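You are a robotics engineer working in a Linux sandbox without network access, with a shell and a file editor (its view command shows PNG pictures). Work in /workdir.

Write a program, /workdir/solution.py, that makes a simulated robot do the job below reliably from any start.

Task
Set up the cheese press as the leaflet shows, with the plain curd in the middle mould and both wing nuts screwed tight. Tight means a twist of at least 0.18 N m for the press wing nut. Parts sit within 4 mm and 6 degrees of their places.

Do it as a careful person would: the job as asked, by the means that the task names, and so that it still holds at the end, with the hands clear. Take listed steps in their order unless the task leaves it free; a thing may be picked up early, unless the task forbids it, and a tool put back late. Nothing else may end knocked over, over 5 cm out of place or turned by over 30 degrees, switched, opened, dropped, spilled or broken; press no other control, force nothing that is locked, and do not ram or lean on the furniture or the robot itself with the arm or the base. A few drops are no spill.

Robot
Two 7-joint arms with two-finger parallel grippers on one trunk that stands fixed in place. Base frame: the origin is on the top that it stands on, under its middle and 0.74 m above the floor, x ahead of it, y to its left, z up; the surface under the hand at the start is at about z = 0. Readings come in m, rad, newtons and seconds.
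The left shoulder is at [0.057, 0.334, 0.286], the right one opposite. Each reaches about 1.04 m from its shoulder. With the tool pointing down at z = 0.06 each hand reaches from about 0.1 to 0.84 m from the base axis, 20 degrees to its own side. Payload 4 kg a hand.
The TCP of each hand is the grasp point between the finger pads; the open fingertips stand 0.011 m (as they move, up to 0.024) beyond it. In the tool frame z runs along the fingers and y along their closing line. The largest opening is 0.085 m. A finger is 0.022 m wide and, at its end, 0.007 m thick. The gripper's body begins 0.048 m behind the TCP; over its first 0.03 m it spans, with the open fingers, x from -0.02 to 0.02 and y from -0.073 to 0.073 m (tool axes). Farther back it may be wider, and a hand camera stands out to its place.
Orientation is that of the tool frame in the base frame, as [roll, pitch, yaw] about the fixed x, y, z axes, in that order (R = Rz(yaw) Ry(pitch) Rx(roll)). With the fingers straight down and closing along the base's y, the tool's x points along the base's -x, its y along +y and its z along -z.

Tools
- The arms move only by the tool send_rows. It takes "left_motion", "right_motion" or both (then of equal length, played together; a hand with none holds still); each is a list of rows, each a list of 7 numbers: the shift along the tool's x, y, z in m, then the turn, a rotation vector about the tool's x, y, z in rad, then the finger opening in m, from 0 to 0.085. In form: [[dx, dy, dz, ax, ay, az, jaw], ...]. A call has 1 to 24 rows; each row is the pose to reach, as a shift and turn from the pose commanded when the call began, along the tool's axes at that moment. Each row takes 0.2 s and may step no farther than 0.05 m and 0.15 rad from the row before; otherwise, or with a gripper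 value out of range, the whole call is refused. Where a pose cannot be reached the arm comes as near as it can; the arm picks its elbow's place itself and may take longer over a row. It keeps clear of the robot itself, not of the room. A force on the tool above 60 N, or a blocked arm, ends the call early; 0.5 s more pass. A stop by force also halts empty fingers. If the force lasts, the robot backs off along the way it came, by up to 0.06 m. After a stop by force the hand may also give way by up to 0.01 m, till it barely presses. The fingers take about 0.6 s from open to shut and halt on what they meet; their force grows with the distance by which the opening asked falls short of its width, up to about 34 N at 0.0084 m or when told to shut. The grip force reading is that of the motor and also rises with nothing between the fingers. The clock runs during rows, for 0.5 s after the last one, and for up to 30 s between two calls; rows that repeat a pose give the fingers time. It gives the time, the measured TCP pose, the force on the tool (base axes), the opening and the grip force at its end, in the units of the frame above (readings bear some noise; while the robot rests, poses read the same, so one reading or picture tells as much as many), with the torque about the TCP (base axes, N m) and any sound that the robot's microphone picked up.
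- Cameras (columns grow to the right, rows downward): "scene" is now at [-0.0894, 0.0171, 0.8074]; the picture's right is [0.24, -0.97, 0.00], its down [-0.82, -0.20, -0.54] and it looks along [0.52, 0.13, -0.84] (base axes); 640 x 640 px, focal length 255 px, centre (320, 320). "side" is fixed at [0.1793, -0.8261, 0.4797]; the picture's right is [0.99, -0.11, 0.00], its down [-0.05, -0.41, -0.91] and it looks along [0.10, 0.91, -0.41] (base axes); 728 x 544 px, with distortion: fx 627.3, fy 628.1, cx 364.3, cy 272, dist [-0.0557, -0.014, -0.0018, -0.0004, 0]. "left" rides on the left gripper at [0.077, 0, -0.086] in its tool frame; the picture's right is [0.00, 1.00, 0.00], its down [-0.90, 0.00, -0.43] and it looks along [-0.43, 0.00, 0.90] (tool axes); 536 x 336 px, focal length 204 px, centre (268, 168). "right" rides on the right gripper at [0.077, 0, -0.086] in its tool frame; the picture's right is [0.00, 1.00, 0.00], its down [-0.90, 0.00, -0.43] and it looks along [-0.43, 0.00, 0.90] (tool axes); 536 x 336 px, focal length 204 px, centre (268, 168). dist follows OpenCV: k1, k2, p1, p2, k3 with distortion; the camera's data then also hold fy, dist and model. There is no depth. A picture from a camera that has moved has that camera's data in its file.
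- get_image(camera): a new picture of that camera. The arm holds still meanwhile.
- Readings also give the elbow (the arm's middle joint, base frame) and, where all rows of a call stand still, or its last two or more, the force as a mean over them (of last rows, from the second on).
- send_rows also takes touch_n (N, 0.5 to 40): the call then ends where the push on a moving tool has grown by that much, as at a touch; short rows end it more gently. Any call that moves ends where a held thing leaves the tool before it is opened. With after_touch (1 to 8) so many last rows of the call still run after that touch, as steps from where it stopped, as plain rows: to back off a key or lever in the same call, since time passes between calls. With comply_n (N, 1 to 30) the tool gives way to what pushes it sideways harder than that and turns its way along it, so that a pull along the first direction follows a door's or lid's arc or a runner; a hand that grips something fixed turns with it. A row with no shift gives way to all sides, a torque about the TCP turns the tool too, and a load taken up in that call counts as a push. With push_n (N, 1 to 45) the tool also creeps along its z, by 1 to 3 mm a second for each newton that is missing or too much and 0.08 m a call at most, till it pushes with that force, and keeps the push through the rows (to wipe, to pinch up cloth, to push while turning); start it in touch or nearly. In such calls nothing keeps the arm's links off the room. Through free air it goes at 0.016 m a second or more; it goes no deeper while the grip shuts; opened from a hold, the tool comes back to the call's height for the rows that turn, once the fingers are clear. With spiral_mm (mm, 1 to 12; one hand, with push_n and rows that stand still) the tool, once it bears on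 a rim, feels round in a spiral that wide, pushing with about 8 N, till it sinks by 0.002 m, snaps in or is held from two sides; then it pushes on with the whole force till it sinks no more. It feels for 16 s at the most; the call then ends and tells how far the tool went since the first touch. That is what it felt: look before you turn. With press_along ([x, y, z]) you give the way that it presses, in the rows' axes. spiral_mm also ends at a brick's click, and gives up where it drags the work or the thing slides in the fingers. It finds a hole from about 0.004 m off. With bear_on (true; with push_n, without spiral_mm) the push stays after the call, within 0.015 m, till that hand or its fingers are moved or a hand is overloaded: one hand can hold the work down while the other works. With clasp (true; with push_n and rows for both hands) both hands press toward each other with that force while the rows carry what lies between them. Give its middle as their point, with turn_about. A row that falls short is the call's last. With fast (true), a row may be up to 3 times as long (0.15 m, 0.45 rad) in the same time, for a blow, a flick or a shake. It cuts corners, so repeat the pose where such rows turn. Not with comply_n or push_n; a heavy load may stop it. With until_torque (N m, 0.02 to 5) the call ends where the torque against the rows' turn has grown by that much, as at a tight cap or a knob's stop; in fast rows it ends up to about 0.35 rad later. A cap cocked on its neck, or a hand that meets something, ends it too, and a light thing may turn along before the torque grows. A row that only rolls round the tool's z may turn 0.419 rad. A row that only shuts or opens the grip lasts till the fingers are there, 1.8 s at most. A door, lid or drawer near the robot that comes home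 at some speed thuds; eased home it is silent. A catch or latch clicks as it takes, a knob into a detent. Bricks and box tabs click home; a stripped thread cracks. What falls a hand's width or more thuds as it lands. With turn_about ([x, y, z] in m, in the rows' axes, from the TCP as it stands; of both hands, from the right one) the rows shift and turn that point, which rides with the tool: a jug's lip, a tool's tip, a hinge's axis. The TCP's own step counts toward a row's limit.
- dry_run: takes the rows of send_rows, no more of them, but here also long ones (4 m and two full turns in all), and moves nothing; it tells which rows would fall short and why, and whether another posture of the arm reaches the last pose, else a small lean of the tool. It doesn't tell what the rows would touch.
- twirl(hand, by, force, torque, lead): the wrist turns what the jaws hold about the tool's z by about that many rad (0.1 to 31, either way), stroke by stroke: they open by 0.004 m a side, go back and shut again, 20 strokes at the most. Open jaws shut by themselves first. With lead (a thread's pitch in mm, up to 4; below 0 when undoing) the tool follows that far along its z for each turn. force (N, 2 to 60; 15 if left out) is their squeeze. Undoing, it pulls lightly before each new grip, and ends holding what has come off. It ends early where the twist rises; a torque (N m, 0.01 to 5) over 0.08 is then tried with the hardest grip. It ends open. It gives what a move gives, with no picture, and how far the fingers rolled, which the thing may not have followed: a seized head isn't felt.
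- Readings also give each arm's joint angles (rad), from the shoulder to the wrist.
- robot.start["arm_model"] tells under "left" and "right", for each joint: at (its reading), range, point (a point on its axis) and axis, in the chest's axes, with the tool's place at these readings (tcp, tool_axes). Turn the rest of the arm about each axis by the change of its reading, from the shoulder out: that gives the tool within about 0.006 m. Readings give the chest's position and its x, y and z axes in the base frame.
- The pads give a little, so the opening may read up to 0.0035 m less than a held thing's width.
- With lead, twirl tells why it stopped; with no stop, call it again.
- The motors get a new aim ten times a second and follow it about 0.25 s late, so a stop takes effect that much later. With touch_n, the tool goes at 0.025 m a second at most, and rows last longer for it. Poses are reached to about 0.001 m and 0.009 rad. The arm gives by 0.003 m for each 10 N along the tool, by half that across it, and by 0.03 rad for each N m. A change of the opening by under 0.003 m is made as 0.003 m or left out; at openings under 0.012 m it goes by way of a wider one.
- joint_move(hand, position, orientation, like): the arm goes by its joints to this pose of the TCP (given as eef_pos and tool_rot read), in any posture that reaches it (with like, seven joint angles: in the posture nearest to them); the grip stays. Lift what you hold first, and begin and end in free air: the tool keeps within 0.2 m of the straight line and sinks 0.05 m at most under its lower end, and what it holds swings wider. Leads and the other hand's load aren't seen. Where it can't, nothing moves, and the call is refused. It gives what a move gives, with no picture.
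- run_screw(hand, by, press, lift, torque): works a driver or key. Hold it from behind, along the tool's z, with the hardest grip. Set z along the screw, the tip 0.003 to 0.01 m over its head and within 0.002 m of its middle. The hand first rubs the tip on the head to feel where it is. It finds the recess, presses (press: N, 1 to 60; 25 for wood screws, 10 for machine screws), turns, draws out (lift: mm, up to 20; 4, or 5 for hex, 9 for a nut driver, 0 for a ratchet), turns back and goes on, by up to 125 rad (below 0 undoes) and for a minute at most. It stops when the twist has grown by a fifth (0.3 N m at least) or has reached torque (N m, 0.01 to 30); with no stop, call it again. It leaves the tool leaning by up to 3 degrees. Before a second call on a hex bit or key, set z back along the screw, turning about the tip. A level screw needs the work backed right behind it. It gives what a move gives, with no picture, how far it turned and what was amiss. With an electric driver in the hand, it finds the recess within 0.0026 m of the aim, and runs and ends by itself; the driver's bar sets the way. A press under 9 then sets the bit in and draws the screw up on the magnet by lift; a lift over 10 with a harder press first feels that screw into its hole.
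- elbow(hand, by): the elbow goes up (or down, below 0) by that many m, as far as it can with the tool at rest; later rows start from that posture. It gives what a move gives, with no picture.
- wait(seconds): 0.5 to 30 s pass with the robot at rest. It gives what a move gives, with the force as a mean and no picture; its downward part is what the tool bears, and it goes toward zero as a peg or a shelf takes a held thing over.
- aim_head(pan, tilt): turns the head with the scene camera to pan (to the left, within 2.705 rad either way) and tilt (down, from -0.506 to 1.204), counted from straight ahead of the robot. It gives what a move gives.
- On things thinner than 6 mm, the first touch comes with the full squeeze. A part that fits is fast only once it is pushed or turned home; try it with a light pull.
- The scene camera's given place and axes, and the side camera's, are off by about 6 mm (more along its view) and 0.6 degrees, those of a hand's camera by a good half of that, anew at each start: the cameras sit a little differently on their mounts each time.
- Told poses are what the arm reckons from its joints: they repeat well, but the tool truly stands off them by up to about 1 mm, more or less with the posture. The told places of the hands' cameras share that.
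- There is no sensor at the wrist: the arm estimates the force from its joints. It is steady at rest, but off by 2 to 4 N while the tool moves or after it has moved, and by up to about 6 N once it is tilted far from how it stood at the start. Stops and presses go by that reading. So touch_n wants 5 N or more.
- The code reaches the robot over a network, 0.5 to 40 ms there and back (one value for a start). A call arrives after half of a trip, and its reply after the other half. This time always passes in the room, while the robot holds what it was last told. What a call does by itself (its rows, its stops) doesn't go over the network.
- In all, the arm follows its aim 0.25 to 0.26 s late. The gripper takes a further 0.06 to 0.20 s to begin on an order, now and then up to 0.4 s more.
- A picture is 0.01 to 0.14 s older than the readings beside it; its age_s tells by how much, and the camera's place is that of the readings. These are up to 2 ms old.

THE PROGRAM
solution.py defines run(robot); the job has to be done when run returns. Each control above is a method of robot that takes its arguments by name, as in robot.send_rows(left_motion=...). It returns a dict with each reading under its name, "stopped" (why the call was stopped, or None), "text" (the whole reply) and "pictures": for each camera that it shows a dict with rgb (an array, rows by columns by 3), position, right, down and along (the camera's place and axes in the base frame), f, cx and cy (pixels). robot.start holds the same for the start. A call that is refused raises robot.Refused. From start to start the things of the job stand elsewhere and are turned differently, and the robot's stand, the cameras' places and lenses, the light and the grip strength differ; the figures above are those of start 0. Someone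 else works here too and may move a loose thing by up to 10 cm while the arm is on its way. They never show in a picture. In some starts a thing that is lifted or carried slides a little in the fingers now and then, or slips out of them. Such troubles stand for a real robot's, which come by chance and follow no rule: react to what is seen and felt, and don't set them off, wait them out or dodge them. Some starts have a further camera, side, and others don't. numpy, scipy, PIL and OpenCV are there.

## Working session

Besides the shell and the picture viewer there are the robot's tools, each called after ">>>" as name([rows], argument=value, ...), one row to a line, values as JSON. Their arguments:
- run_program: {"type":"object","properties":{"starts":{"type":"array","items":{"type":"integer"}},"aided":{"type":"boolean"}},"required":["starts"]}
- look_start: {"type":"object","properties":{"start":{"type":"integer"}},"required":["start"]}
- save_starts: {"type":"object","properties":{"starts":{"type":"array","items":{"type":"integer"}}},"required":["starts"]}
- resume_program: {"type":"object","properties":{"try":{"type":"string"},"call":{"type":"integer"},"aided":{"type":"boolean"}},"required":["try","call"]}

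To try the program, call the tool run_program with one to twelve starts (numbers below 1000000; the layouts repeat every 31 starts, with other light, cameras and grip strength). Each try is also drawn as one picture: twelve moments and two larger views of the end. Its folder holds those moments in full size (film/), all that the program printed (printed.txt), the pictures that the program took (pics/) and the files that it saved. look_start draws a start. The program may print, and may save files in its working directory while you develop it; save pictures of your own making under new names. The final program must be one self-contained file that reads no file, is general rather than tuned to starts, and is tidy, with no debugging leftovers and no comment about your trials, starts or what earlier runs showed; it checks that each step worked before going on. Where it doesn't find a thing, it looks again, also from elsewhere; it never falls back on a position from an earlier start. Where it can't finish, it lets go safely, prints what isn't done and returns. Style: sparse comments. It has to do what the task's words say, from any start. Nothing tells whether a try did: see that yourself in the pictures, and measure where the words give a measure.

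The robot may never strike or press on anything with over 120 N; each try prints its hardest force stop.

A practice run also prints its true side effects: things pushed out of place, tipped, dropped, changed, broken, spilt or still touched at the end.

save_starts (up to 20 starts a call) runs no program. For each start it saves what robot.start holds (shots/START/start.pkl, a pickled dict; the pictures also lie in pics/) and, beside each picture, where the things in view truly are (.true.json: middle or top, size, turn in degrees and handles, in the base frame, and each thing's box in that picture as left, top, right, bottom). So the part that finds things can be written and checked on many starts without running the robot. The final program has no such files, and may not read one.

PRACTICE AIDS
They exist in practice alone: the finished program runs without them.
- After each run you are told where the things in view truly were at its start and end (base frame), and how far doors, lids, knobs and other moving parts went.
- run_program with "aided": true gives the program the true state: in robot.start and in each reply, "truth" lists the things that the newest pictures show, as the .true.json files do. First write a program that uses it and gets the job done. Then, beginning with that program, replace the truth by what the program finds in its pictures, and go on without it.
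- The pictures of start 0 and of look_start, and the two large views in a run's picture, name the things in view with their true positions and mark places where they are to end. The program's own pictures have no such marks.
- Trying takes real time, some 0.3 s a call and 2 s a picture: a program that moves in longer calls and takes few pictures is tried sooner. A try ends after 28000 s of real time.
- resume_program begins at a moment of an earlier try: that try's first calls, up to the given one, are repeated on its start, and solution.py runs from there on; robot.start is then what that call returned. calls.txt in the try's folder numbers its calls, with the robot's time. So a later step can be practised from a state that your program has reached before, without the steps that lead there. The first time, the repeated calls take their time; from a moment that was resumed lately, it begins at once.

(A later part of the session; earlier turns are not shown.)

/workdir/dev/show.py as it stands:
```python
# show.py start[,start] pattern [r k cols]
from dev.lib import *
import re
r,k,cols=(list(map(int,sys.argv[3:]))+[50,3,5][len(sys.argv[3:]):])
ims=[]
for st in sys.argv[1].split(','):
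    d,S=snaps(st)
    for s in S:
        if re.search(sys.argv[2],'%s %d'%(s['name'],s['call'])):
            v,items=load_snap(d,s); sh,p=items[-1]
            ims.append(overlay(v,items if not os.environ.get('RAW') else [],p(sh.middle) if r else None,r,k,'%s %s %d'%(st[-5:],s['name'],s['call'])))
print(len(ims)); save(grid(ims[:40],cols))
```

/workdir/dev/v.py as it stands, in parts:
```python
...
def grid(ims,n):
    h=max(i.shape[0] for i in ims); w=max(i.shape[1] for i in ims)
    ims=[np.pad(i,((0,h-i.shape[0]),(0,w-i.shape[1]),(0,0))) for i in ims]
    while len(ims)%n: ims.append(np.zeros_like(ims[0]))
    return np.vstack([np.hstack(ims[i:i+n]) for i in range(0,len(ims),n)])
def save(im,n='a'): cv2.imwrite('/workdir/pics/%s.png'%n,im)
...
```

```bash
cd /workdir && cat dev/p4_find.py
```

```text
# ---------------------------------------------------------------- finding the parts

CELL, CORNER, CELLS = 0.002, np.array([-0.08, -0.72]), (720, 350)


class Thing:
    def __init__(self, kind, pose, score=0.0):
        self.kind, self.shape, self.pose, self.score = kind, kind.shape, pose, score
        self.inspected, self.misses = False, 0

    @property
    def middle(self):
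        return self.pose(self.shape.middle)

    def distance(self, points):
        local = self.pose.inv(points)
        local = local[np.all(np.abs(local - self.shape.middle) < self.shape.size / 2 + 0.03, 1)]
        return min(-depth_in(s, local).max() for s in self.shape.solids) if len(local) else 0.03

    def overlaps(self, other):
        return any(np.mean(a.shape.holds((a.pose.inv * b.pose)(b.shape.core), 2 * MM)) > 0.25 or
                   np.linalg.norm((a.middle - b.middle)[:2]) < max(0.016, 0.4 * min(a.shape.size[:2]))
                   for a, b in ((self, other), (other, self)))


def board_white(views):
    """The tint of the green board, by which a camera's colour cast is taken out."""
    tints = np.vstack([(v.tint + v.white)[v.free > 0][::7] for v in views])
    white = np.array([-0.17, -0.15, 0])
    for reach in (0.14, 0.1, 0.07, 0.05):
        white = np.median(tints[np.linalg.norm(tints[:, :2] - white[:2], axis=1) < reach], 0)
    return white


def likeness(tints, tint):
    spread = 0.06 + 0.13 * np.linalg.norm(tint[:2])
    return np.exp(-0.5 * np.sum(((tints - tint) / (spread, spread, 0.7)) ** 2, -1)).astype(np.float32)


def chart(views, images, z):
    """The images laid on the level z and blended, each counting most right under its camera."""
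    xs, ys = (CORNER[i] + CELL * np.arange(CELLS[1 - i], dtype=np.float32) for i in (0, 1))
    total, weight = 0, 1e-7
    for view, image in zip(views, images):
        lens = np.array([[view.f, 0, view.centre[0]], [0, view.f, view.centre[1]], [0, 0, 1]])
        H = lens @ view.pose.R.T @ np.stack([CELL * Y, CELL * X, np.r_[CORNER, z] - view.pose.p], 1)
        laid, free = (cv2.warpPerspective(m.astype(np.float32), H, CELLS, flags=cv2.INTER_LINEAR | cv2.WARP_INVERSE_MAP)
                      for m in (image, view.free))
        x, y, height = view.pose.p - z * Z
        w = (free > 0.99) * (1 + ((xs[:, None] - x) ** 2 + (ys - y) ** 2) / height ** 2) ** -4 / height ** 2
        total, weight = total + w * laid, weight + w
    return (total / (weight + 0.02)).astype(np.float32)


def footprint(shape, yaw):
    """A filter that likes the shape's colour under it and not round it."""
    half = int(np.hypot(*shape.size[:2]) / 2 / CELL) + 6
    ticks = np.arange(-half, half + 1) * CELL
    points = np.stack(np.broadcast_arrays(ticks[:, None], ticks, 0), -1) @ turn(yaw * Z)
    under = np.any([shape.holds(points + z * Z) for z in (1 * MM, 3 * MM)], 0).astype(np.uint8)
    near, far = (cv2.dilate(under, np.ones((n, n))) for n in (5, 11))
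    return (under / under.sum() - 0.7 * (far - near) / (far - near).sum()).astype(np.float32)


def cells_of(points):
    return ((points[..., 1::-1] - CORNER[::-1]) / CELL).round().astype(np.int32)


def lookup(plan, points):
    j, i = cells_of(points).clip(0, np.array(CELLS) - 1).T
    return plan[i, j]


class Room:
    """What stays as it is: the table, the board, the leaflet behind it, the cloth and the robot's own stands."""

    def __init__(self, views):
        green = chart(views, [likeness(v.tint, np.zeros(3)) for v in views], BOARD_TOP) > 0.3
        green = cv2.morphologyEx(green.astype(np.uint8), cv2.MORPH_OPEN, np.ones((5, 5)))
        _, labels, stats, _ = cv2.connectedComponentsWithStats(green)
        large = np.flatnonzero(stats[1:, cv2.CC_STAT_AREA] > 1500) + 1
        if not len(large):
            raise Trouble('the board is not in sight')
        outline = cv2.boxPoints(cv2.minAreaRect(cv2.findNonZero(np.isin(labels, large).astype(np.uint8))))
        outline = np.c_[outline[:, ::-1] * CELL + CORNER, np.zeros(4)]
        self.board, self.back = Prism(outline / MM, Z * BOARD_TOP / MM), np.sort(outline[:, 0])[2:].mean()
        middle = outline[:, 1].mean() / MM
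        self.leaflet = Prism([(self.back / MM + x, middle - 230, z) for x, z in ((8, 0), (200, 0), (200, 280), (140, 280))], Y * 460)
        self.stands = [Cylinder(50, 0, 300), Cylinder(48, 0, 300, 60, 330), Cylinder(48, 0, 300, 60, -330)]
        red = chart(views, [v.tint[..., 0] - v.tint[..., 2].clip(-9, 0) * 0.1 + v.tint[..., 1].clip(-9, 0) > 0.6 for v in views], 0.02) > 0.5
        cloth = cv2.morphologyEx(red.astype(np.uint8), cv2.MORPH_CLOSE, np.ones((5, 5)))
        cloth = cv2.morphologyEx(cloth, cv2.MORPH_OPEN, cv2.getStructuringElement(cv2.MORPH_ELLIPSE, (25, 25)))
        self.off_cloth = (cv2.distanceTransform(1 - cloth, cv2.DIST_L2, 3).clip(0, 99) - cv2.distanceTransform(cloth, cv2.DIST_L2, 3)) * CELL
        bare = cv2.fillConvexPoly(np.ones_like(cloth), cells_of(outline), 0)
        self.open = ((self.off_cloth > 0.008) & (cv2.distanceTransform(bare, cv2.DIST_L2, 3) * CELL < 0.21)).astype(np.uint8)
        (j0, i0), (j1, _) = cells_of(np.array([[self.back / MM - 4, middle + y] for y in (-240, 240)]) * MM)
        self.open[i0:, j0:j1] = 0
        self.spots = [np.array([self.back - x, middle * MM + y, BOARD_TOP]) for x in (0.065, 0.11, 0.155) for y in np.arange(-7, 8) * 0.05]
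        for stand in self.stands:
            cv2.circle(self.open, cells_of(stand.axis).tolist(), int((stand.r + 0.008) / CELL), 0, -1)

    def level(self, points):
        return BOARD_TOP * (depth_in(self.board, points * (1, 1, 0) + Z * BOARD_TOP / 2) > 0)

    def distance(self, points):
        cloth = np.maximum(lookup(self.off_cloth, points) + 0.4 * (points[:, 2] - 0.03).clip(0), points[:, 2] - 0.11)
        low = points[points[:, 2] < BOARD_TOP - MM, :2]
        beside = (low @ self.board.normals[:4, :2].T - self.board.offsets[:4]).max(1).min(initial=1)
        return min(cloth.min(), beside, *(-depth_in(body, points).max() for body in [self.leaflet] + self.stands))


def seeds(kind, views, others, room):
    """Places and yaws where the pictures' colours hint at a part of this kind."""
    small_steel = kind in SMALL_STEEL
    images = [v.glitter if small_steel else likeness(v.tint, kind.tint) for v in views]
    hints = chart(views, images, BOARD_TOP + min(kind.height * (0.5 if small_steel else 1), 0.043 if kind.round else 0.024))
    for other in others:
        corners = other.pose(other.shape.corners)
        hull = cv2.convexHull(cells_of(corners))
        cv2.polylines(cv2.fillConvexPoly(hints, hull, 0), [hull], True, 0, 5)
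    hints *= room.open
    yaws = np.arange(0, 180, 4) * DEG if kind.long else [0.0]
    maps = np.stack([cv2.filter2D(hints, -1, footprint(WASHER.shape if small_steel else kind.shape, a)) for a in yaws])
    best, found = cv2.GaussianBlur(maps.max(0), (0, 0), 1), []
    while len(found) < (8 if small_steel else kind.count + 2 + 2 * kind.round) and best.max() > 0.015:
        i, j = np.unravel_index(best.argmax(), best.shape)
        found.append((np.r_[CORNER + CELL * np.array([i, j]), 0], yaws[maps[:, i, j].argmax()]))
        cv2.circle(best, (int(j), int(i)), int(0.5 * max(kind.shape.size[0], 0.035) / CELL), 0, -1)
    return found


def standing(kind, yaw):
    if kind.long:
        return [turn((yaw + a * DEG) * Z) for a in (-3, -1.5, 0, 1.5, 3)]
    return [turn((yaw + a * DEG) * Z) for a in range(0, 1 if kind.round else 180, 15)]


def leaning(kind, yaw):
    if kind.long:
        return [turn(yaw * Z) @ turn(a * DEG * axis) for axis, size in ((X, 20), (Y, 3)) for a in (size, -size)]
    return [turn(18 * DEG * axis) @ R for axis in Cylinder.ring(6 if kind.round else 4) for R in standing(kind, yaw)]


def lying(kind, yaw):
    return [turn(a * DEG * Z) @ turn(tilt * DEG * X) @ turn(spin * DEG * Z) for tilt, spin in kind.falls
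            for a in range(0, 1 if tilt == 180 else 180 if kind.two_way else 360, 20)]


def judge(kind, pose, views, screens=()):
    """How well edges and colours agree with a part at this pose."""
    tints, glitter = [], []
    for view in views:
        points = pose(kind.shape.core)
        for other, where in screens:
            points = points[~other.hides(where.inv(points), where.inv(view.pose.p))]
        cells = view.cells(view.project(points[view.sees(points)]))
        tints, glitter = tints + list(view.tint[cells]), glitter + list(view.glitter[cells])
    if len(tints) < 25:
        return 0.0
    colour = likeness(np.array(tints), kind.tint).mean() + 0.1 * (kind is WASHER)
    if kind in SMALL_STEEL:
        colour = (colour + 0.3) * min(1, np.mean(glitter) / 0.38) ** 3
    return support(kind.shape, pose, views, screens) * colour ** 0.5


def lookalikes(kind):
    return SMALL_STEEL if kind in SMALL_STEEL else (kind,)


def nearest(views, spot):
    return sorted((v for v in views if v.sees(spot)), key=lambda v: np.linalg.norm(v.pose.p - spot))[:4]


def locate(kinds, place, yaw, views, reach=9, screens=(), bottom=0.0):
    """The kind and the pose, standing, leaning or lying near this place, that explain most in the pictures."""
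    spot = np.r_[place[:2], max(0.02, place[2])]
    views, found = nearest(views, spot), [(0, Thing(kinds[0], Pose(spot)))]
    if not views:
        return found[0][1]
    step = np.linalg.norm(views[0].pose.p - spot) / views[0].f * 1.6 / MM
    heights = np.array([0, 4, 8, 13, 18]) * MM + (bottom - 0.008) * (bottom > 0.024)
    shifts = np.vstack([lattice(reach, step) + z * Z for z in heights])
    for kind, (turns, bonus, twist) in itertools.product(kinds, ((standing, 1.1, 0.3), (leaning, 1, 6), (lying, 1, 6))):
        shape = kind.shape
        poses = [Pose(np.r_[(place - R @ shape.middle)[:2], -(shape.corners @ R.T)[:, 2].min()], R) for R in turns(kind, yaw)]
        for _, pose in search(shape, poses, views, shifts, 1, screens)[:2]:
            pose = fit(shape, pose, views, 3, (twist, twist, 6), (2, 1.5, 1.25), screens)
            thing = Thing(kind, pose, bonus * judge(kind, pose, views, screens))
            found.append((thing.score * sum(v.edges(shape, v.pose.inv * pose, screens)[3].sum() for v in views) ** 0.6, thing))
    return max(found, key=lambda f: f[0])[1]


def detect(wanted, views, others, room):
    """Looks for the wanted kinds (one entry a piece) clear of the other things; the large ones come first."""
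    wanted, found = list(wanted), []
    for group in ([FOOT], [PAN, PLATE, WOOD_BAR, RED_BAR], [MOULD, *CURDS, FOLLOWER, WASHER], [SPRING]):
        hopes = [locate(lookalikes(kind), place, yaw, views) for kind in group if kind in wanted
                 for place, yaw in seeds(kind, views, others + found, room)]
        for thing in sorted(hopes, key=lambda t: -t.score):
            sure = thing.score > {WASHER: 0.17, SPRING: 0.25, NUT: 0.25}.get(thing.kind, 0.36) and lookup(room.open, thing.middle)
            if sure and thing.kind in wanted and not any(thing.overlaps(t) for t in others + found):
                wanted.remove(thing.kind)
                found.append(thing)
    return found


def calibrate(views, foot):
    """A hand camera's mount, from the finger pads and the foot in its pictures."""
    pads = [Shape([pad(views[0].jaw, side)], gap=1) for side in (1, -1)]
    rough = [View(v.picture, Pose(), v.jaw, CAMERA) for v in views]
    shifts = lattice(10, 1, (X, Y, Z))
    mount = CAMERA + -shifts[sum(scores(p, Pose(), rough, shifts, 1, masked=False) for p in pads).argmax()]
    for view in views:
        view.set_mount(mount)
    foot = locate([FOOT], foot.p, foot.yaw, views, 15).pose
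    foot = Pose(foot.p, turn(foot.yaw * Z))

    def sights(x):
        eye = nudge(mount.inv, x, np.zeros(3))
        moved = nudge(foot, np.r_[x[6:9], 0, 0, x[9]], np.zeros(3))
        return ([(v, p, eye, (), False) for v in views for p in pads]
                + [(v, FOOT.shape, eye * v.tool.inv * moved + x[10 + 3 * k:13 + 3 * k], (), True) for k, v in enumerate(views)])
    sigma = [2 * MM] * 3 + [0.6 * DEG] * 3 + [4 * MM] * 3 + [DEG] + [0.08 * MM] * 3 * len(views)
    return nudge(mount.inv, solve(sights, sigma, (3, 2.5, 2, 1.5, 1.25)), np.zeros(3)).inv
```

```bash
cd /workdir && ls runs/031_start1039/pics | grep -E '^(99[0-9]|108[0-9]|113[0-9]|116[0-9])_.*png'; sed -n '990,994p' runs/031_start1039/calls.txt | cut -c1-160; cat dev/v.py | head -30; grep -i -A3 '"wing\|wing nut' shots/16/pics/000_side.true.json | head -20
```

```text
1082_right.png
1086_left.png
1089_left.png
1134_left.png
1161_left.png
1164_left.png
1169_right.png
990_left.png
993_left.png
996_left.png
999_left.png
990 1289.4 s send_rows
991 1291.7 s send_rows
992 1292.7 s wait
993 1292.7 s get_image
994 1293.8 s wait
import pickle,cv2,numpy as np,json
def P(path):
    r=pickle.load(open(path,'rb')); return list(r['pictures'].values())[0]
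def L(path): return P(path)['rgb'][...,::-1]
def up(im,k=2): return cv2.resize(np.ascontiguousarray(im),None,fx=k,fy=k,interpolation=cv2.INTER_CUBIC)
def grid(ims,n):
    h=max(i.shape[0] for i in ims); w=max(i.shape[1] for i in ims)
    ims=[np.pad(i,((0,h-i.shape[0]),(0,w-i.shape[1]),(0,0))) for i in ims]
    while len(ims)%n: ims.append(np.zeros_like(ims[0]))
    return np.vstack([np.hstack(ims[i:i+n]) for i in range(0,len(ims),n)])
def save(im,n='a'): cv2.imwrite('/workdir/pics/%s.png'%n,im)
def shots(run): return pickle.load(open('/workdir/runs/%s/shots.pkl'%run,'rb'))
def proj(s,p):
    d=np.asarray(p,float)-s['position']
    z=d@s['along']
    return np.stack([s['cx']+s['f']*(d@s['right'])/z, s['cy']+s['f']*(d@s['down'])/z],-1)
def crop(s,p,r=50,k=4,flip=True):
    u,v=np.round(proj(s,p)).astype(int)
    im=np.pad(s['rgb'][...,::-1],((300,300),(300,300),(0,0)))
    u=np.clip(u,-200,700);v=np.clip(v,-200,500)
    c=im[v-r+300:v+r+300,u-r+300:u+r+300]
    c=up(c[::-1,::-1] if flip else c,k)
    cv2.putText(c,s.get('name',''),(4,14),0,0.5,(0,255,255),1)
    return c
```

```bash
cd /workdir && cat dev/p2_vision.py; grep -n "^def \|^class \|    def " dev/p1_geom.py
```

```text
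# ---------------------------------------------------------------- pictures

OPPONENT = np.array([[0.33, 0.34, 0.33], [1.3, -1.3, 0], [0, -1.3, 1.3]], np.float32)
BINS = 8


class View:
    """One picture of a hand's camera, with the pose of its tool."""

    def __init__(self, picture, tool, jaw, mount, white=(0, 0, 0)):
        self.picture, self.rgb, self.tool, self.jaw = picture, np.array(picture['rgb'], np.float32), tool, jaw
        self.f, self.centre = picture['f'], np.array([picture['cx'], picture['cy']])
        self.image, self.responses = cv2.GaussianBlur(self.rgb @ OPPONENT.T, (0, 0), 0.6), {}
        self.set_mount(mount)
        self.set_white(white)

    def set_white(self, white):
        """Tint: log red/green, log blue/green and log brightness, less those of white. Glitter: fine grey contrast."""
        logs, self.white = np.log(cv2.GaussianBlur(self.rgb, (0, 0), 0.7) + 2), np.array(white, np.float32)
        self.tint = np.stack([logs[..., 0] - logs[..., 1], logs[..., 2] - logs[..., 1], logs.mean(2)], 2) - self.white
        light, grey = self.tint[..., 2], np.exp(-np.sum((self.tint[..., :2] - STEEL[:2]) ** 2, 2) / 0.06)
        self.glitter = (np.abs(light - cv2.GaussianBlur(light, (0, 0), 2.5)).clip(0, 0.5) * 3 * grey).astype(np.float32)

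    def set_mount(self, mount):
        self.pose = self.tool * mount
        self.free = np.zeros(self.rgb.shape[:2], np.uint8)
        self.free[3:-3, 3:-3] = 1
        for points in gripper_outline(self.jaw):
            hull = cv2.convexHull(self.pixels(mount.inv(points)).round().astype(np.int32))
            cv2.fillConvexPoly(self.free, hull, 0)

    def in_hand(self):
        """The same picture, placed in the tool's frame."""
        view = copy.copy(self)
        view.pose, view.tool = self.tool.inv * self.pose, Pose()
        return view

    def pixels(self, local):
        return (local[..., :2] / np.maximum(local[..., 2:], 5 * MM) * self.f + self.centre).clip(-4000, 4000)

    def project(self, points):
        return self.pixels(self.pose.inv(points))

    def cells(self, uv):
        height, width = self.free.shape
        return np.rint(uv[..., 1]).astype(int).clip(0, height - 1), np.rint(uv[..., 0]).astype(int).clip(0, width - 1)

    def sees(self, points):
        return self.free[self.cells(self.project(points))] > 0

    def response(self, spread):
        """How strong an edge each pixel has for each direction of the normal."""
        if spread not in self.responses:
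            gx, gy = (cv2.Sobel(self.image, cv2.CV_32F, *d, scale=0.125) for d in ((1, 0), (0, 1)))
            a, b = (cv2.GaussianBlur(m.sum(2), (0, 0), 0.6) for m in (gx * gx - gy * gy, 2 * gx * gy))
            size = np.hypot(a, b) + 1e-6
            strength, maps = size / (size + 12), []
            for angle in np.arange(BINS) * 2 * np.pi / BINS:
                m = strength * ((a * np.float32(np.cos(angle)) + b * np.float32(np.sin(angle))) / size).clip(0) ** 2
                if spread:
                    m = cv2.GaussianBlur(cv2.dilate(m, np.ones((2 * spread + 1,) * 2)), (0, 0), 0.7 * spread)
                maps.append((255 * m).astype(np.uint8))
            self.responses[spread] = np.stack(maps)
        return self.responses[spread]

    def edges(self, shape, pose, screens=(), masked=True):
        """Points (shape frame), pixels, normals and weights of the edges in sight; pose is in the camera's frame."""
        points, tangents, weights = shape.edges(pose.inv.p)
        local = pose(points)
        uv = self.pixels(local)
        seen = (self.free[self.cells(uv)] > 0) if masked else np.all((uv > 3) & (uv < 2 * self.centre - 4), 1)
        for other, where in screens:
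            seen &= ~other.hides((where.inv * self.pose)(local), where.inv(self.pose.p))
        along = self.pixels(pose(points + tangents * shape.gap)) - uv
        length = np.linalg.norm(along, axis=1) + 1e-9
        normals = np.stack([-along[:, 1], along[:, 0]], 1) / length[:, None]
        return points[seen], uv[seen], normals[seen], (weights * length.clip(0, 3) / 3)[seen]

    def nearest_edge(self, uv, normals, reach):
        """Offset along each normal to the most telling edge within reach, and how far it can be trusted."""
        steps = np.arange(-reach - 1, reach + 1.01, 0.25)
        grid = (uv[:, None] + steps[:, None] * normals[:, None]).astype(np.float32)
        profile = cv2.remap(self.image, grid[..., 0], grid[..., 1], cv2.INTER_CUBIC, borderMode=cv2.BORDER_REPLICATE)
        slope, steps = np.linalg.norm(profile[:, 4:] - profile[:, :-4], axis=2), steps[3:-3]
        a, b, c = slope[:, :-2], slope[:, 1:-1], slope[:, 2:]
        merit = ((b >= a) & (b > c)) * b ** 0.7 * np.exp(-(steps / reach) ** 2)
        best = np.arange(len(uv)), merit.argmax(1)
        a, b, c = a[best], b[best], c[best]
        offset = steps[best[1]] + 0.125 * (a - c) / np.minimum(a - 2 * b + c, -1e-6)
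        found = merit[best] > 0
        return np.where(found, offset, 0), found * b * b / (b * b + 40)


def solve(sights, sigma, reaches):
    """Finds the parameters x ~ N(0, sigma) for which the edges of sights(x) lie on those in the pictures."""
    sigma = np.array(sigma, float)
    x = np.zeros(len(sigma))
    for reach in reaches:
        nudged = [sights(x + 1e-5 * e) for e in np.eye(len(x))]
        rows = [np.zeros((0, len(x) + 2))]
        for k, (view, shape, pose, screens, masked) in enumerate(sights(x)):
            points, uv, normals, weights = view.edges(shape, pose, screens, masked)
            if len(points):
                offset, trust = view.nearest_edge(uv, normals, reach)
                slopes = [np.sum((view.pixels(s[k][2](points)) - uv) * normals, 1) / 1e-5 for s in nudged]
                rows.append(np.column_stack(slopes + [offset, weights * trust]))
        rows = np.vstack(rows)
        J, offset, step = rows[:, :-2], rows[:, -2], np.zeros(len(x))
        for scale in (0.6, 0.4, 0.3):
            w = 3 * rows[:, -1] / (1 + ((offset - J @ step) / (scale * reach)) ** 2)
            step = np.linalg.solve(J.T @ (J * w[:, None]) + np.diag(sigma ** -2), J.T @ (w * offset) - x / sigma ** 2)
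        x += step
    return x


def nudge(pose, x, about, axes=np.eye(3)):
    return pose.turned(axes @ x[3:6], pose(about)) + axes @ x[:3]


def fit(shape, pose, views, shift, twist, reaches=(3, 2, 1.5, 1.25), screens=(), axes=np.eye(3), about=None):
    """Refines a pose; shift (mm) and twist (degrees) say how far it may be off along and about the axes."""
    about = shape.middle if about is None else about

    def sights(x):
        moved = nudge(pose, x, about, axes)
        return [(v, shape, v.pose.inv * moved, screens, True) for v in views]
    sigma = np.r_[np.broadcast_to(shift, 3) * MM, np.broadcast_to(twist, 3) * DEG]
    return nudge(pose, solve(sights, sigma, reaches), about, axes)


def scores(shape, pose, views, shifts, spread, screens=(), masked=True, most=90):
    """The share of the shape's edges that the pictures bear out, for each shift of the pose."""
    total, weight = np.zeros(len(shifts)), 0.0
    for view in views:
        local = view.pose.inv * pose
        points, _, normals, weights = view.edges(shape, local, screens, masked)
        every = len(points) // most + 1
        bins = np.rint(np.arctan2(normals[::every, 1], normals[::every, 0]) * BINS / np.pi).astype(int) % BINS
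        cells = view.cells(view.pixels(local(points[::every]) + (shifts @ view.pose.R)[:, None]))
        total += view.response(spread)[(bins,) + cells] @ weights[::every] * every / 255
        weight += weights[::every].sum() * every
    return total / (weight + 3)


def support(shape, pose, views, screens=()):
    return scores(shape, pose, views, np.zeros((1, 3)), 0, screens, most=400)[0]


def lattice(reach, step, axes=(X, Y)):
    ticks = np.arange(-reach, reach + 1e-9, step) * MM
    return np.array(list(itertools.product(ticks, repeat=len(axes)))) @ np.array(axes)


def search(shape, poses, views, shifts, spread=1, screens=(), masked=True):
    """Each pose at its best shift, with its score, the best first."""
    found = []
    for pose in poses:
        s = scores(shape, pose, views, shifts, spread, screens, masked)
        found.append((s.max(), pose + shifts[s.argmax()]))
    return sorted(found, key=lambda f: -f[0])
16:class Trouble(Exception):
20:class Slip(Trouble):
26:def unit(v):
30:def turn(vector):
34:def turn_of(R):
38:def turn_onto(a, b):
44:def wrap(angle, period=2 * np.pi):
48:class Pose:
49:    def __init__(self, p=(0, 0, 0), R=np.eye(3)):
52:    def __call__(self, points):
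55:    def __mul__(self, other):
58:    def __add__(self, shift):
62:    def inv(self):
66:    def yaw(self):
70:    def tilt(self):
73:    def turned(self, vector, about=None):
81:def segment(a, b, gap):
86:class Cylinder:
89:    def __init__(self, r, z0, z1, x=0, y=0, weights=(1, 1, 1)):
98:    def ring(n):
102:    def edges(self, gap):
107:    def outline(self, eye, gap):
116:class Prism:
119:    def __init__(self, polygon, sweep, weights=(1, 1, 1)):
127:    def edges(self, gap):
133:    def outline(self, eye, gap):
137:def box(x0, x1, y0, y1, z0, z1, weights=(1, 1, 1)):
141:def slab(length, width, z0, z1, weights=(1, 1, 1)):
145:def depth_in(body, points):
149:def crossing(body, points, rays, grow):
157:class Shape:
160:    def __init__(self, solids, hollows=(), gap=2.0):
169:    def hides(self, points, eye):
180:    def edges(self, eye):
188:    def holds(self, points, margin=0.0):
```

```bash
cd /workdir && cat > /tmp/v1.py <<'E'
from dev.lib import *
ims=[cv2.imread('/workdir/runs/031_start1039/pics/%s.png'%n)[::-1,::-1] for n in ('993_left','1086_left','1134_left','1161_left')]
save(grid(ims,2))
E
./py /tmp/v1.py; python - <<'E'
import json,glob
for f in sorted(glob.glob('/workdir/shots/*/pics/*.true.json')):
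    d=json.load(open(f)); L=d if isinstance(d,list) else d.get('things',d)
    n=[t for t in L if 'nut' in t['name']]
    if n: print(f[15:],n[0]); break
E
```

```text
(no output)
```

View /workdir/pics/a.png

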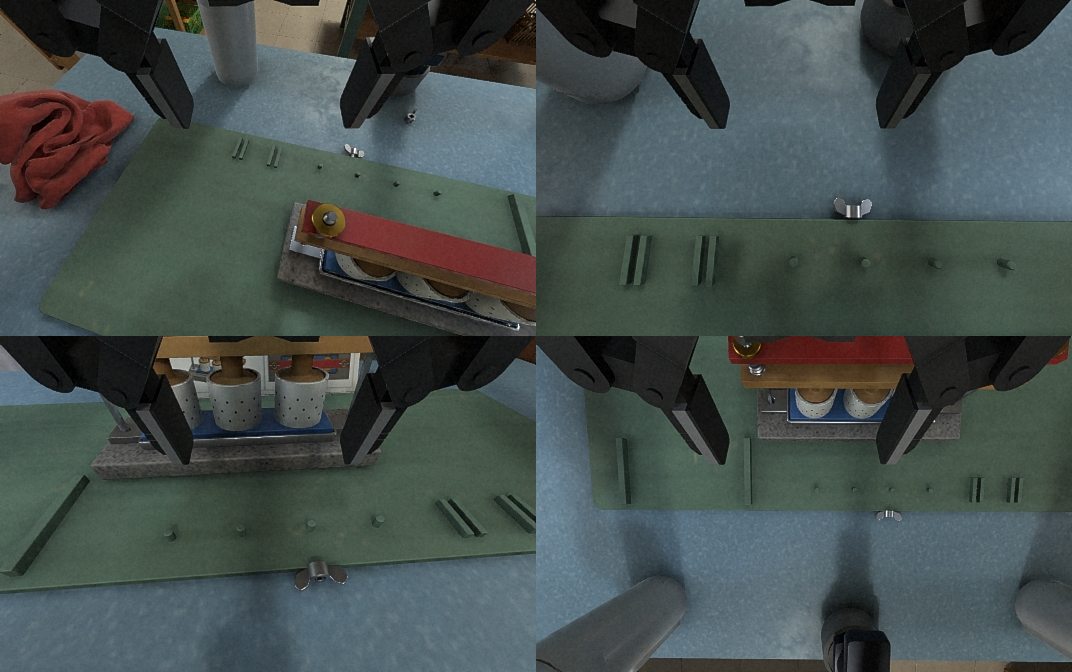

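```bash
cd /workdir && grep -n stock runs/031_start1039/log.txt | cut -c1-900 | head -3; grep -E "== spring" -A6 runs/031_start1039/log.txt | cut -c1-150; cat > /tmp/v1.py <<'E'
from dev.lib import *
im=cv2.imread('/workdir/runs/031_start1039/pics/993_left.png')[::-1,::-1]
save(up(im[70:190,320:470],6))
E
./py /tmp/v1.py; ls runs/031_start1039; python -c "
import json
d=json.load(open('/workdir/shots/16/pics/000_scene.true.json')); L=d if isinstance(d,list) else d.get('things',d)
for t in L: print(t['name'],t.get('centre'),t.get('size'))"
```

```text
3:  42 stock [('wooden ', 312, 269, 25, 0, 0.94), ('red bar', 252, 270, 22, 0, 0.89), ('whey pa', 496, 373, 13, 0, 0.81), ('drainin', 404, 290, 15, 0, 0.78), ('chilli ', 415, -295, 21, 0, 0.88), ('plain c', 403, -384, 20, 0, 0.88), ('mould', 493, -155, 30, 0, 0.88), ('mould', 495, -295, 29, 0, 0.87), ('mould', 495, -380, 28, 0, 0.85), ('herb cu', 415, -210, 22, 0, 0.84), ('washer', 255, -256, 18, 0, 0.8), ('washer', 255, -196, 18, 0, 0.8), ('followe', 335, -210, 25, 0, 0.77), ('followe', 323, -335, 23, 0, 0.71), ('followe', 308, -409, 23, 0, 0.6), ('spring', 178, 54, 13, 0, 0.75), ('spring', 173, -62, 12, 0, 0.7), ('wing nu', 209, -68, 8, 89, 0.53), ('wing nu', 106, 30, 9, 0, 0.51)]
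75: 305 stock [('wooden ', 312, 269, 25, 0, 0.94), ('red bar', 252, 270, 22, 0, 0.89), ('plain c', 403, -384, 20, 0, 0.88), ('herb cu', 415, -210, 22, 0, 0.84), ('washer', 255, -256, 18, 0, 0.8), ('washer', 255, -196, 18, 0, 0.8), ('followe', 335, -210, 25, 0, 0.77), ('followe', 323, -335, 23, 0, 0.71), ('followe', 308, -409, 23, 0, 0.6), ('chilli ', 468, 55, 22, 0, 0.9), ('spring', 178, 54, 12, 0, 0.63), ('spring', 174, -62, 12, 0, 0.62), ('wing nu', 210, -67, 8, 92, 0.58), ('wing nu', 106, 30, 9, 0, 0.49)]
99: 406 stock [('wooden ', 312, 269, 25, 0, 0.94), ('red bar', 252, 270, 22, 0, 0.89), ('herb cu', 415, -210, 22, 0, 0.84), ('washer', 255, -256, 18, 0, 0.8), ('washer', 255, -196, 18, 0, 0.8), ('followe', 335, -210, 25, 0, 0.77), ('followe', 323, -335, 23, 0, 0.71), ('followe', 308, -409, 23, 0, 0.6), ('plain c', 403, -384, 21, 0, 0.91), ('spring', 178, 54, 14, 0, 0.66), ('spring', 174, -62, 12, 0, 0.65), ('wing nu', 210, -67, 9, 90, 0.58), ('wing nu', 106, 30, 9, 0, 0.5)]
 699 == spring [128.    0.  115.5]
 699   plan left cost 1.6 lean 20 [0.7  2.15 0.57 2.17] [0.56 1.77 1.07 2.16]
 706   seen spring 0.23 moved [-0.07  1.15  2.22] z 4.4 tilt 0.0
 706   there 0.00
 706   TROUBLE the spring is no longer there [(0.0853, 0.0), (0.0853, 0.1)]
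 710      steady [0.  0.  0.1 0. ]
 711   plan left cost 2.1 lean 20 [0.8  1.83 0.72 2.06] [0.56 1.77 1.07 2.16]
--
 750 == spring [-128.     0.   115.5]
 775 stock [('red bar', 252, 270, 22, 0, 0.89), ('washer', 255, -256, 18, 0, 0.8), ('washer', 255, -196, 18, 0, 0.8), ('spring', 118, 56, 13, 0, 0.59)
 775   plan right cost 2.5 lean 0 [ 0.68  2.04  0.56 -0.94] [ 0.43  1.96  0.88 -0.93]
 781   seen spring 0.64 moved [-0.83  0.11 -1.84] z -0.9 tilt 0.1
 781   there 0.50
 786   there 0.37
 788   grip 16.9 [-0.16 -0.14  0.88] F 19.6 jaw 7.5
calls.txt
film
film.png
log.txt
pics
printed.txt
snaps.pkl
solution.py
state133.pkl
state173.pkl
state210.pkl
state248.pkl
state347.pkl
state42.pkl
state480.pkl
state530.pkl
state569.pkl
state610.pkl
state655.pkl
state699.pkl
state750.pkl
state819.pkl
state860.pkl
state87.pkl
state898.pkl
state937.pkl
state974.pkl
cheese press foot [0.38, 0.0, 0.088] [0.3, 0.1, 0.16]
whey pan [0.496, 0.373, 0.014] [0.286, 0.062, 0.011]
draining plate [0.405, 0.29, 0.016] [0.2, 0.053, 0.016]
cheese mould [0.493, -0.155, 0.03] [0.052, 0.052, 0.043]
chilli curd [0.415, -0.295, 0.021] [0.042, 0.042, 0.026]
cheese follower [0.335, -0.21, 0.024] [0.044, 0.044, 0.032]
cheese mould [0.495, -0.295, 0.03] [0.052, 0.052, 0.043]
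plain curd [0.403, -0.384, 0.021] [0.042, 0.042, 0.026]
cheese follower [0.323, -0.335, 0.024] [0.044, 0.044, 0.032]
cheese mould [0.495, -0.38, 0.03] [0.052, 0.052, 0.043]
herb curd [0.415, -0.21, 0.021] [0.042, 0.042, 0.026]
cheese follower [0.308, -0.409, 0.024] [0.044, 0.044, 0.032]
wooden press bar [0.312, 0.27, 0.025] [0.29, 0.03, 0.014]
red press bar [0.252, 0.27, 0.022] [0.29, 0.024, 0.008]
press spring [0.178, 0.054, 0.012] [0.017, 0.017, 0.024]
brass press washer [0.255, -0.196, 0.017] [0.024, 0.024, 0.004]
```

View /workdir/pics/a.png

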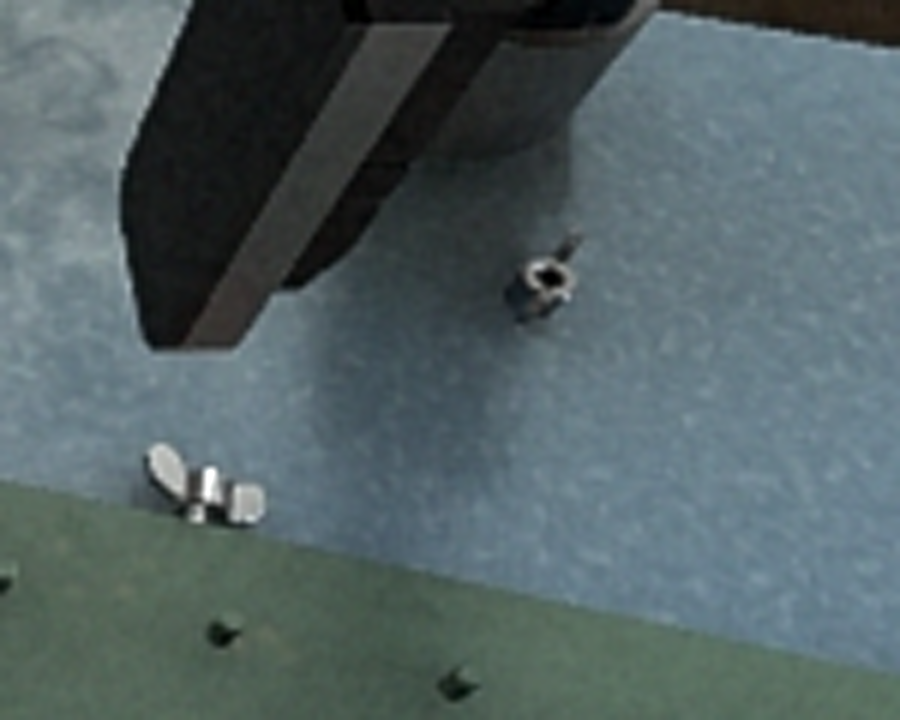

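```bash
cd /workdir && ./lg 1034 "stock" 16 260; ls runs/031_start1034/ | head -20; ./py dev/show.py 1034 'see whey' 0 2 2
```

```text
  42 stock [('wooden ', 312, 270, 25, 0, 0.96), ('red bar', 252, 270, 22, 0, 0.88), ('whey pa', 495, 275, 14, 0, 0.8), ('drainin', 405, 290, 15, 0, 0.79), ('chilli ', 415, -294, 23, 0, 0.9), ('mould', 495, -209, 30, 0, 0.88), ('mould', 494, -379, 27, 0, 0.85),
  42 == whey pan [ 0.  0. 24.]
  42   plan left cost 8.0 lean 15 [0.77 1.9  0.53 1.5 ] [0.7  1.95 0.39 0.61]
  50   seen whey pan 0.45 moved [ 0.19 -0.48 -0.58] z 7.8 tilt 0.8
  50   there 0.07
  50   TROUBLE the whey pan is no longer there [(0.0852, 0.0), (0.0852, 0.0)]
  54      steady [0.2 0.  0.  0. ]
  80 stock [('wooden ', 312, 270, 25, 0, 0.96), ('red bar', 252, 270, 22, 0, 0.88), ('drainin', 405, 290, 15, 0, 0.79), ('chilli ', 415, -294, 23, 0, 0.9), ('mould', 495, -209, 30, 0, 0.88), ('mould', 494, -379, 27, 0, 0.85), ('herb cu', 415, -209, 23, 0, 0.85
  80   plan right cost 58.0 lean 15 [1.11 0.99 0.88 0.66] [0.7  1.94 0.39 0.61]
  80   TROUBLE the whey pan is out of reach [(0.0852, 0.0), (0.0852, 0.2)]
  80   plan right cost 58.0 lean 15 [1.11 0.99 0.88 0.66] [0.7  1.94 0.39 0.61]
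  80   TROUBLE the whey pan is out of reach [(0.0852, 0.0), (0.0852, 0.2)]
  80   plan right cost 58.0 lean 15 [1.11 0.99 0.88 0.66] [0.7  1.94 0.39 0.61]
  80   TROUBLE the whey pan is out of reach [(0.0852, 0.0), (0.0852, 0.2)]
  80   plan right cost 58.0 lean 15 [1.11 0.99 0.88 0.66] [0.7  1.94 0.39 0.61]
  80   TROUBLE the whey pan is out of reach [(0.0852, 0.0), (0.0852, 0.2)]
calls.txt
film
film.png
log.txt
pics
printed.txt
snaps.pkl
solution.py
state42.pkl
2
```

View /workdir/pics/a.png

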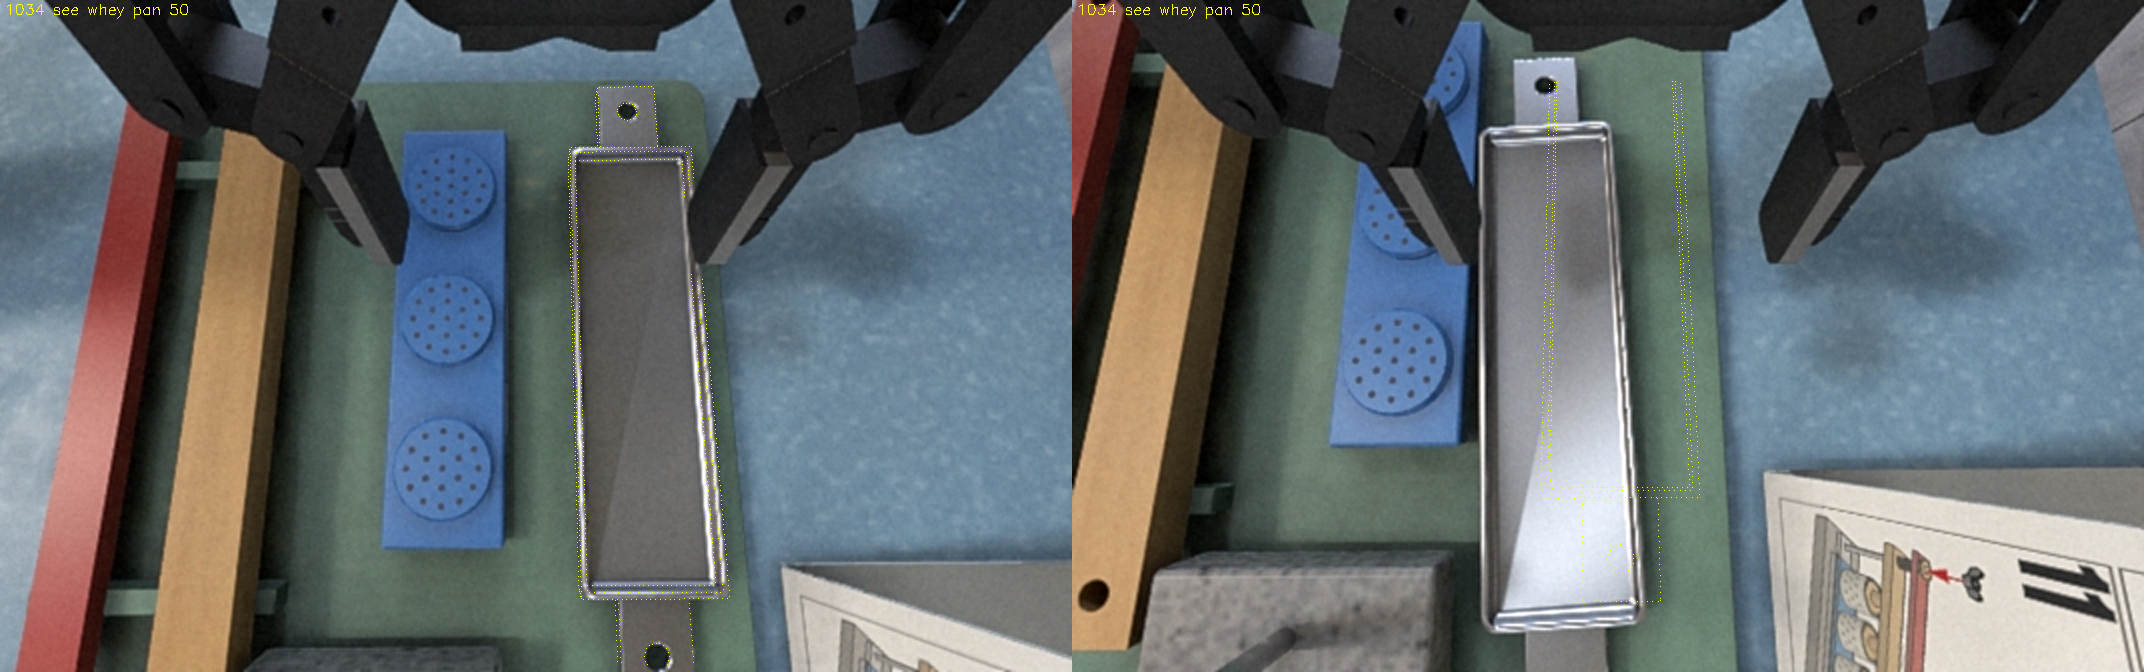

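```bash
cd /workdir && for s in 1023 1042; do echo "--- $s"; ./lg $s "== wooden" 60 200 | sed '/== spring/,$d' | grep -vE "steady|there|settle|in hand|seat " | cut -c1-200; done
```

```text
--- 1023
 593 == wooden bar [  0.    0.  101.5]
 593   plan right cost 8.6 lean 15 [ 1.04  1.18  0.73 -0.26] [0.66 1.63 0.71 0.52]
 600    short [ 15.82 -22.06  -0.39] [0.02 0.23 0.09] [0.18 0.35 0.22] [ 1.2   0.79 -0.35  1.04  0.27  1.09 -0.11]
 600   TROUBLE the right hand fell short [(0.0851, 0.0), (0.0851, 0.0)]
 600   plan left cost 11.6 lean 30 [0.76 2.61 0.25 2.52] [0.47 2.19 0.45 1.72]
 608    short [ 0.24  0.59 82.5 ] [ 0.05 -0.06 -0.15] [0.18 0.34 0.08] [-1.13  0.15 -0.33  2.46 -0.29  1.    2.74]
 608   TROUBLE the left hand fell short [(0.0851, 0.1), (0.0851, 0.1)]
 613   plan right cost 18.5 lean 30 [ 0.93  1.61  0.27 -1.04] [0.6  1.9  0.36 1.07]
 621    short [18.53 -3.63 -0.53] [-0.01 -0.   -0.12] [0.18 0.33 0.22] [ 1.4   0.6   0.08  1.46 -0.14  0.57  0.16]
 621   TROUBLE the right hand fell short [(0.0851, 0.0), (0.0851, 0.0)]
 621   plan left cost 23.6 lean 30 [0.76 2.61 0.25 2.52] [0.47 2.19 0.45 1.72]
 629    short [ 0.14 -0.11 83.5 ] [-0.08  0.21  0.22] [0.18 0.34 0.08] [-1.03  0.14 -0.22  2.46 -0.3   1.01  2.76]
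 629   TROUBLE the left hand fell short [(0.0851, 0.0), (0.0851, 0.1)]
 634   plan right cost 25.5 lean 0 [ 1.3   0.5   1.36 -0.07] [0.79 1.31 1.11 0.37]
 643   seen wooden bar 0.93 moved [0.37 0.39 0.11] z -0.3 tilt 0.1
 650   grip 30.0 [0.02 0.34 0.57] F 23.7 jaw 21.0
 652    short [ -0.18  -1.86 -30.51] [ 0.42 -0.17 -0.18] [0.19 0.37 0.21] [ 1.39  1.28  0.1   0.04 -0.1   1.82  0.01]
 652   TROUBLE the right hand fell short [(0.0851, 0.0), (0.03, 23.4)]
 657   set down [0.18 0.33 0.01]
 657   plan right cost 25.7 lean 15 [ 1.04  1.18  0.73 -0.27] [0.66 1.63 0.71 0.52]
 662    short [ 14.48 -19.78   0.79] [-0.05  0.32  0.08] [0.18 0.35 0.22] [ 1.37  0.76  0.04  1.04 -0.05  1.08  0.08]
 662   TROUBLE the right hand fell short [(0.0851, 0.0), (0.0851, 0.1)]
 662   plan right cost 32.0 lean 0 [ 1.29  0.51  1.36 -0.07] [0.79 1.31 1.11 0.37]
 662   shift right cost 13.5 [0.17 0.29 0.03] 15 [0.47 0.25 0.03] 15
 667    short [  8.92 -12.67  -0.61] [-0.25 -0.16  0.12] [0.17 0.29 0.22] [ 1.39  0.62  0.04  1.31 -0.04  0.95  0.07]
 667   TROUBLE the right hand fell short [(0.0851, 0.0), (0.0851, 0.1)]
 667   plan right cost 32.3 lean 0 [ 1.29  0.51  1.36 -0.07] [0.79 1.31 1.11 0.37]
 667   shift left cost 15.9 [0.17 0.28 0.03] 35 [0.47 0.3  0.03] 35
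 678   seen wooden bar 0.63 moved [-0.15 -1.28 -0.03] z -0.2 tilt 0.3
 678   shift left cost 15.8 [0.17 0.28 0.03] 35 [0.47 0.3  0.03] 35
 686   grip 30.0 [-0.06  0.26  0.6 ] F 19.9 jaw 21.0
 689    short [-95.86  -6.23   1.4 ] [ -0.01   0.15 111.26] [0.32 0.29 0.23] [ 0.06 -0.6  -0.77  2.53  0.21  0.85  1.81]
 689   TROUBLE the left hand fell short [(0.03, 19.9), (0.0851, 0.1)]
 690    short [ 42.5    0.1  128.95] [ -0.01   0.41 -48.87] [0.17 0.28 0.09] [ 0.   -0.48 -0.98  2.53  0.29  0.86  1.47]
 695   set down [0.18 0.33 0.01]
 695   plan right cost 32.3 lean 0 [ 1.29  0.53  1.35 -0.08] [0.79 1.31 1.11 0.37]
 695   shift left cost 15.9 [0.17 0.28 0.03] 35 [0.47 0.3  0.03] 35
 708   seen wooden bar 0.66 moved [-0.06 -0.52  0.09] z 0.0 tilt 0.3
 708   shift left cost 15.8 [0.17 0.28 0.03] 35 [0.47 0.3  0.03] 35
 716   grip 30.0 [ 0.01 -0.77  0.5 ] F 19.9 jaw 21.0
 723   set down [0.47 0.35 0.01]
 723   plan left cost 4.1 lean 15 [0.74 1.94 0.56 1.66] [0.46 2.05 0.57 0.9 ]
 729   seen wooden bar 0.99 moved [-0.33  0.37  0.37] z 8.2 tilt 0.2
 736   grip 30.0 [ 0.06 -0.19  0.03] F 21.5 jaw 21.0
 751   enter False [ 0.1  -0.27 51.56] depth 59.0 release 0.0 [-1.2  0.6  0.6]
 755   down [-0.3   0.03  0.66] [ 0.1  0.4 -1.4]
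 763   placed [0.26 0.4  1.71] yaw -0.22 tilt 2.1 judge 0.80
--- 1042
 504 == wooden bar [  0.    0.  101.5]
 504   plan right cost 73.3 lean 30 [ 0.89  1.74  0.16 -1.05] [0.46 2.22 0.27 1.45]
 504   shift right cost 13.0 [0.14 0.26 0.03] 15 [0.33 0.3  0.03] 15
 511    short [ 1.23 -1.88 86.7 ] [ 0.18  0.04 -0.12] [0.14 0.26 0.08] [ 1.17  0.65 -0.39  1.49  0.27  0.78 -0.03]
 511   TROUBLE the right hand fell short [(0.0852, 0.1), (0.0852, 0.1)]
 516   plan right cost 76.3 lean 30 [ 0.89  1.74  0.16 -1.05] [0.46 2.22 0.27 1.45]
 516   shift left cost 21.9 [0.14 0.25 0.03] 35 [0.33 0.4  0.03] 35
 525    short [43.09 71.79 27.9 ] [ -2.32   8.94 -85.67] [0.16 0.27 0.23] [-1.88 -0.6  -0.24  2.45 -0.48  1.52 -0.91]
 525   TROUBLE the left hand fell short [(0.0852, 0.0), (0.0852, 0.1)]
 525   plan right cost 76.3 lean 30 [ 0.89  1.74  0.16 -1.05] [0.46 2.22 0.27 1.45]
 525   shift right cost 25.0 [0.14 0.26 0.03] 15 [0.33 0.3  0.03] 15
 535    short [ 0.03 -0.88 75.7 ] [-0.21 -0.32  0.02] [0.14 0.26 0.08] [ 1.32  0.64 -0.14  1.5   0.06  0.75  0.13]
 535   TROUBLE the right hand fell short [(0.0852, 0.1), (0.0852, 0.1)]
 540   plan right cost 79.3 lean 30 [ 0.89  1.74  0.16 -1.05] [0.46 2.22 0.27 1.45]
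 540   shift right cost 30.6 [0.14 0.25 0.03] 35 [0.42 0.3  0.03] 35
 542    short [37.89 31.88 -1.41] [   7.07   56.71 -143.72] [0.1  0.22 0.22] [ 1.29  0.59 -0.18  1.38  0.05  0.95  0.23]
 542   TROUBLE the right hand fell short [(0.0852, 0.1), (0.0852, 0.0)]
 542   plan right cost 79.3 lean 30 [ 0.89  1.74  0.16 -1.05] [0.46 2.22 0.27 1.45]
 542   shift left cost 33.9 [0.14 0.25 0.03] 35 [0.33 0.4  0.03] 35
 550    short [41.21 68.67 25.73] [-7.38 -0.01 -2.48] [0.14 0.25 0.22] [ 0.25 -0.15 -0.56  2.31  0.27  1.31  0.68]
 550   TROUBLE the left hand fell short [(0.0852, 0.1), (0.0852, 0.1)]
 550   plan right cost 79.3 lean 30 [ 0.89  1.74  0.16 -1.05] [0.46 2.22 0.27 1.45]
 550   shift right cost 35.6 [0.14 0.25 0.03] 35 [0.42 0.3  0.03] 35
 562   seen wooden bar 0.95 moved [ 0.16 -0.87  0.07] z 0.1 tilt 0.2
 562   shift right cost 35.6 [0.14 0.25 0.03] 35 [0.42 0.3  0.03] 35
 573   grip 29.9 [ 0.2  -0.03  0.6 ] F 26.7 jaw 21.0
 580   set down [0.42 0.35 0.02]
 580   plan left cost 4.2 lean 15 [0.69 2.11 0.45 1.66] [0.48 2.   0.55 0.53]
 589   seen wooden bar 0.96 moved [-0.1   1.67 -0.47] z 7.6 tilt 0.0
 596   grip 29.9 [-0.41 -0.02  0.3 ] F 22.7 jaw 21.0
 612   enter False [-0.16 -0.03 51.51] depth 59.0 release 0.0 [-3.8 -0.8  0.5]
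 616   down [ 0.04 -0.63  0.11] [-2.5 -0.8  2.3]
 624   placed [0.05 0.4  1.12] yaw -0.08 tilt 1.3 judge 0.70
```

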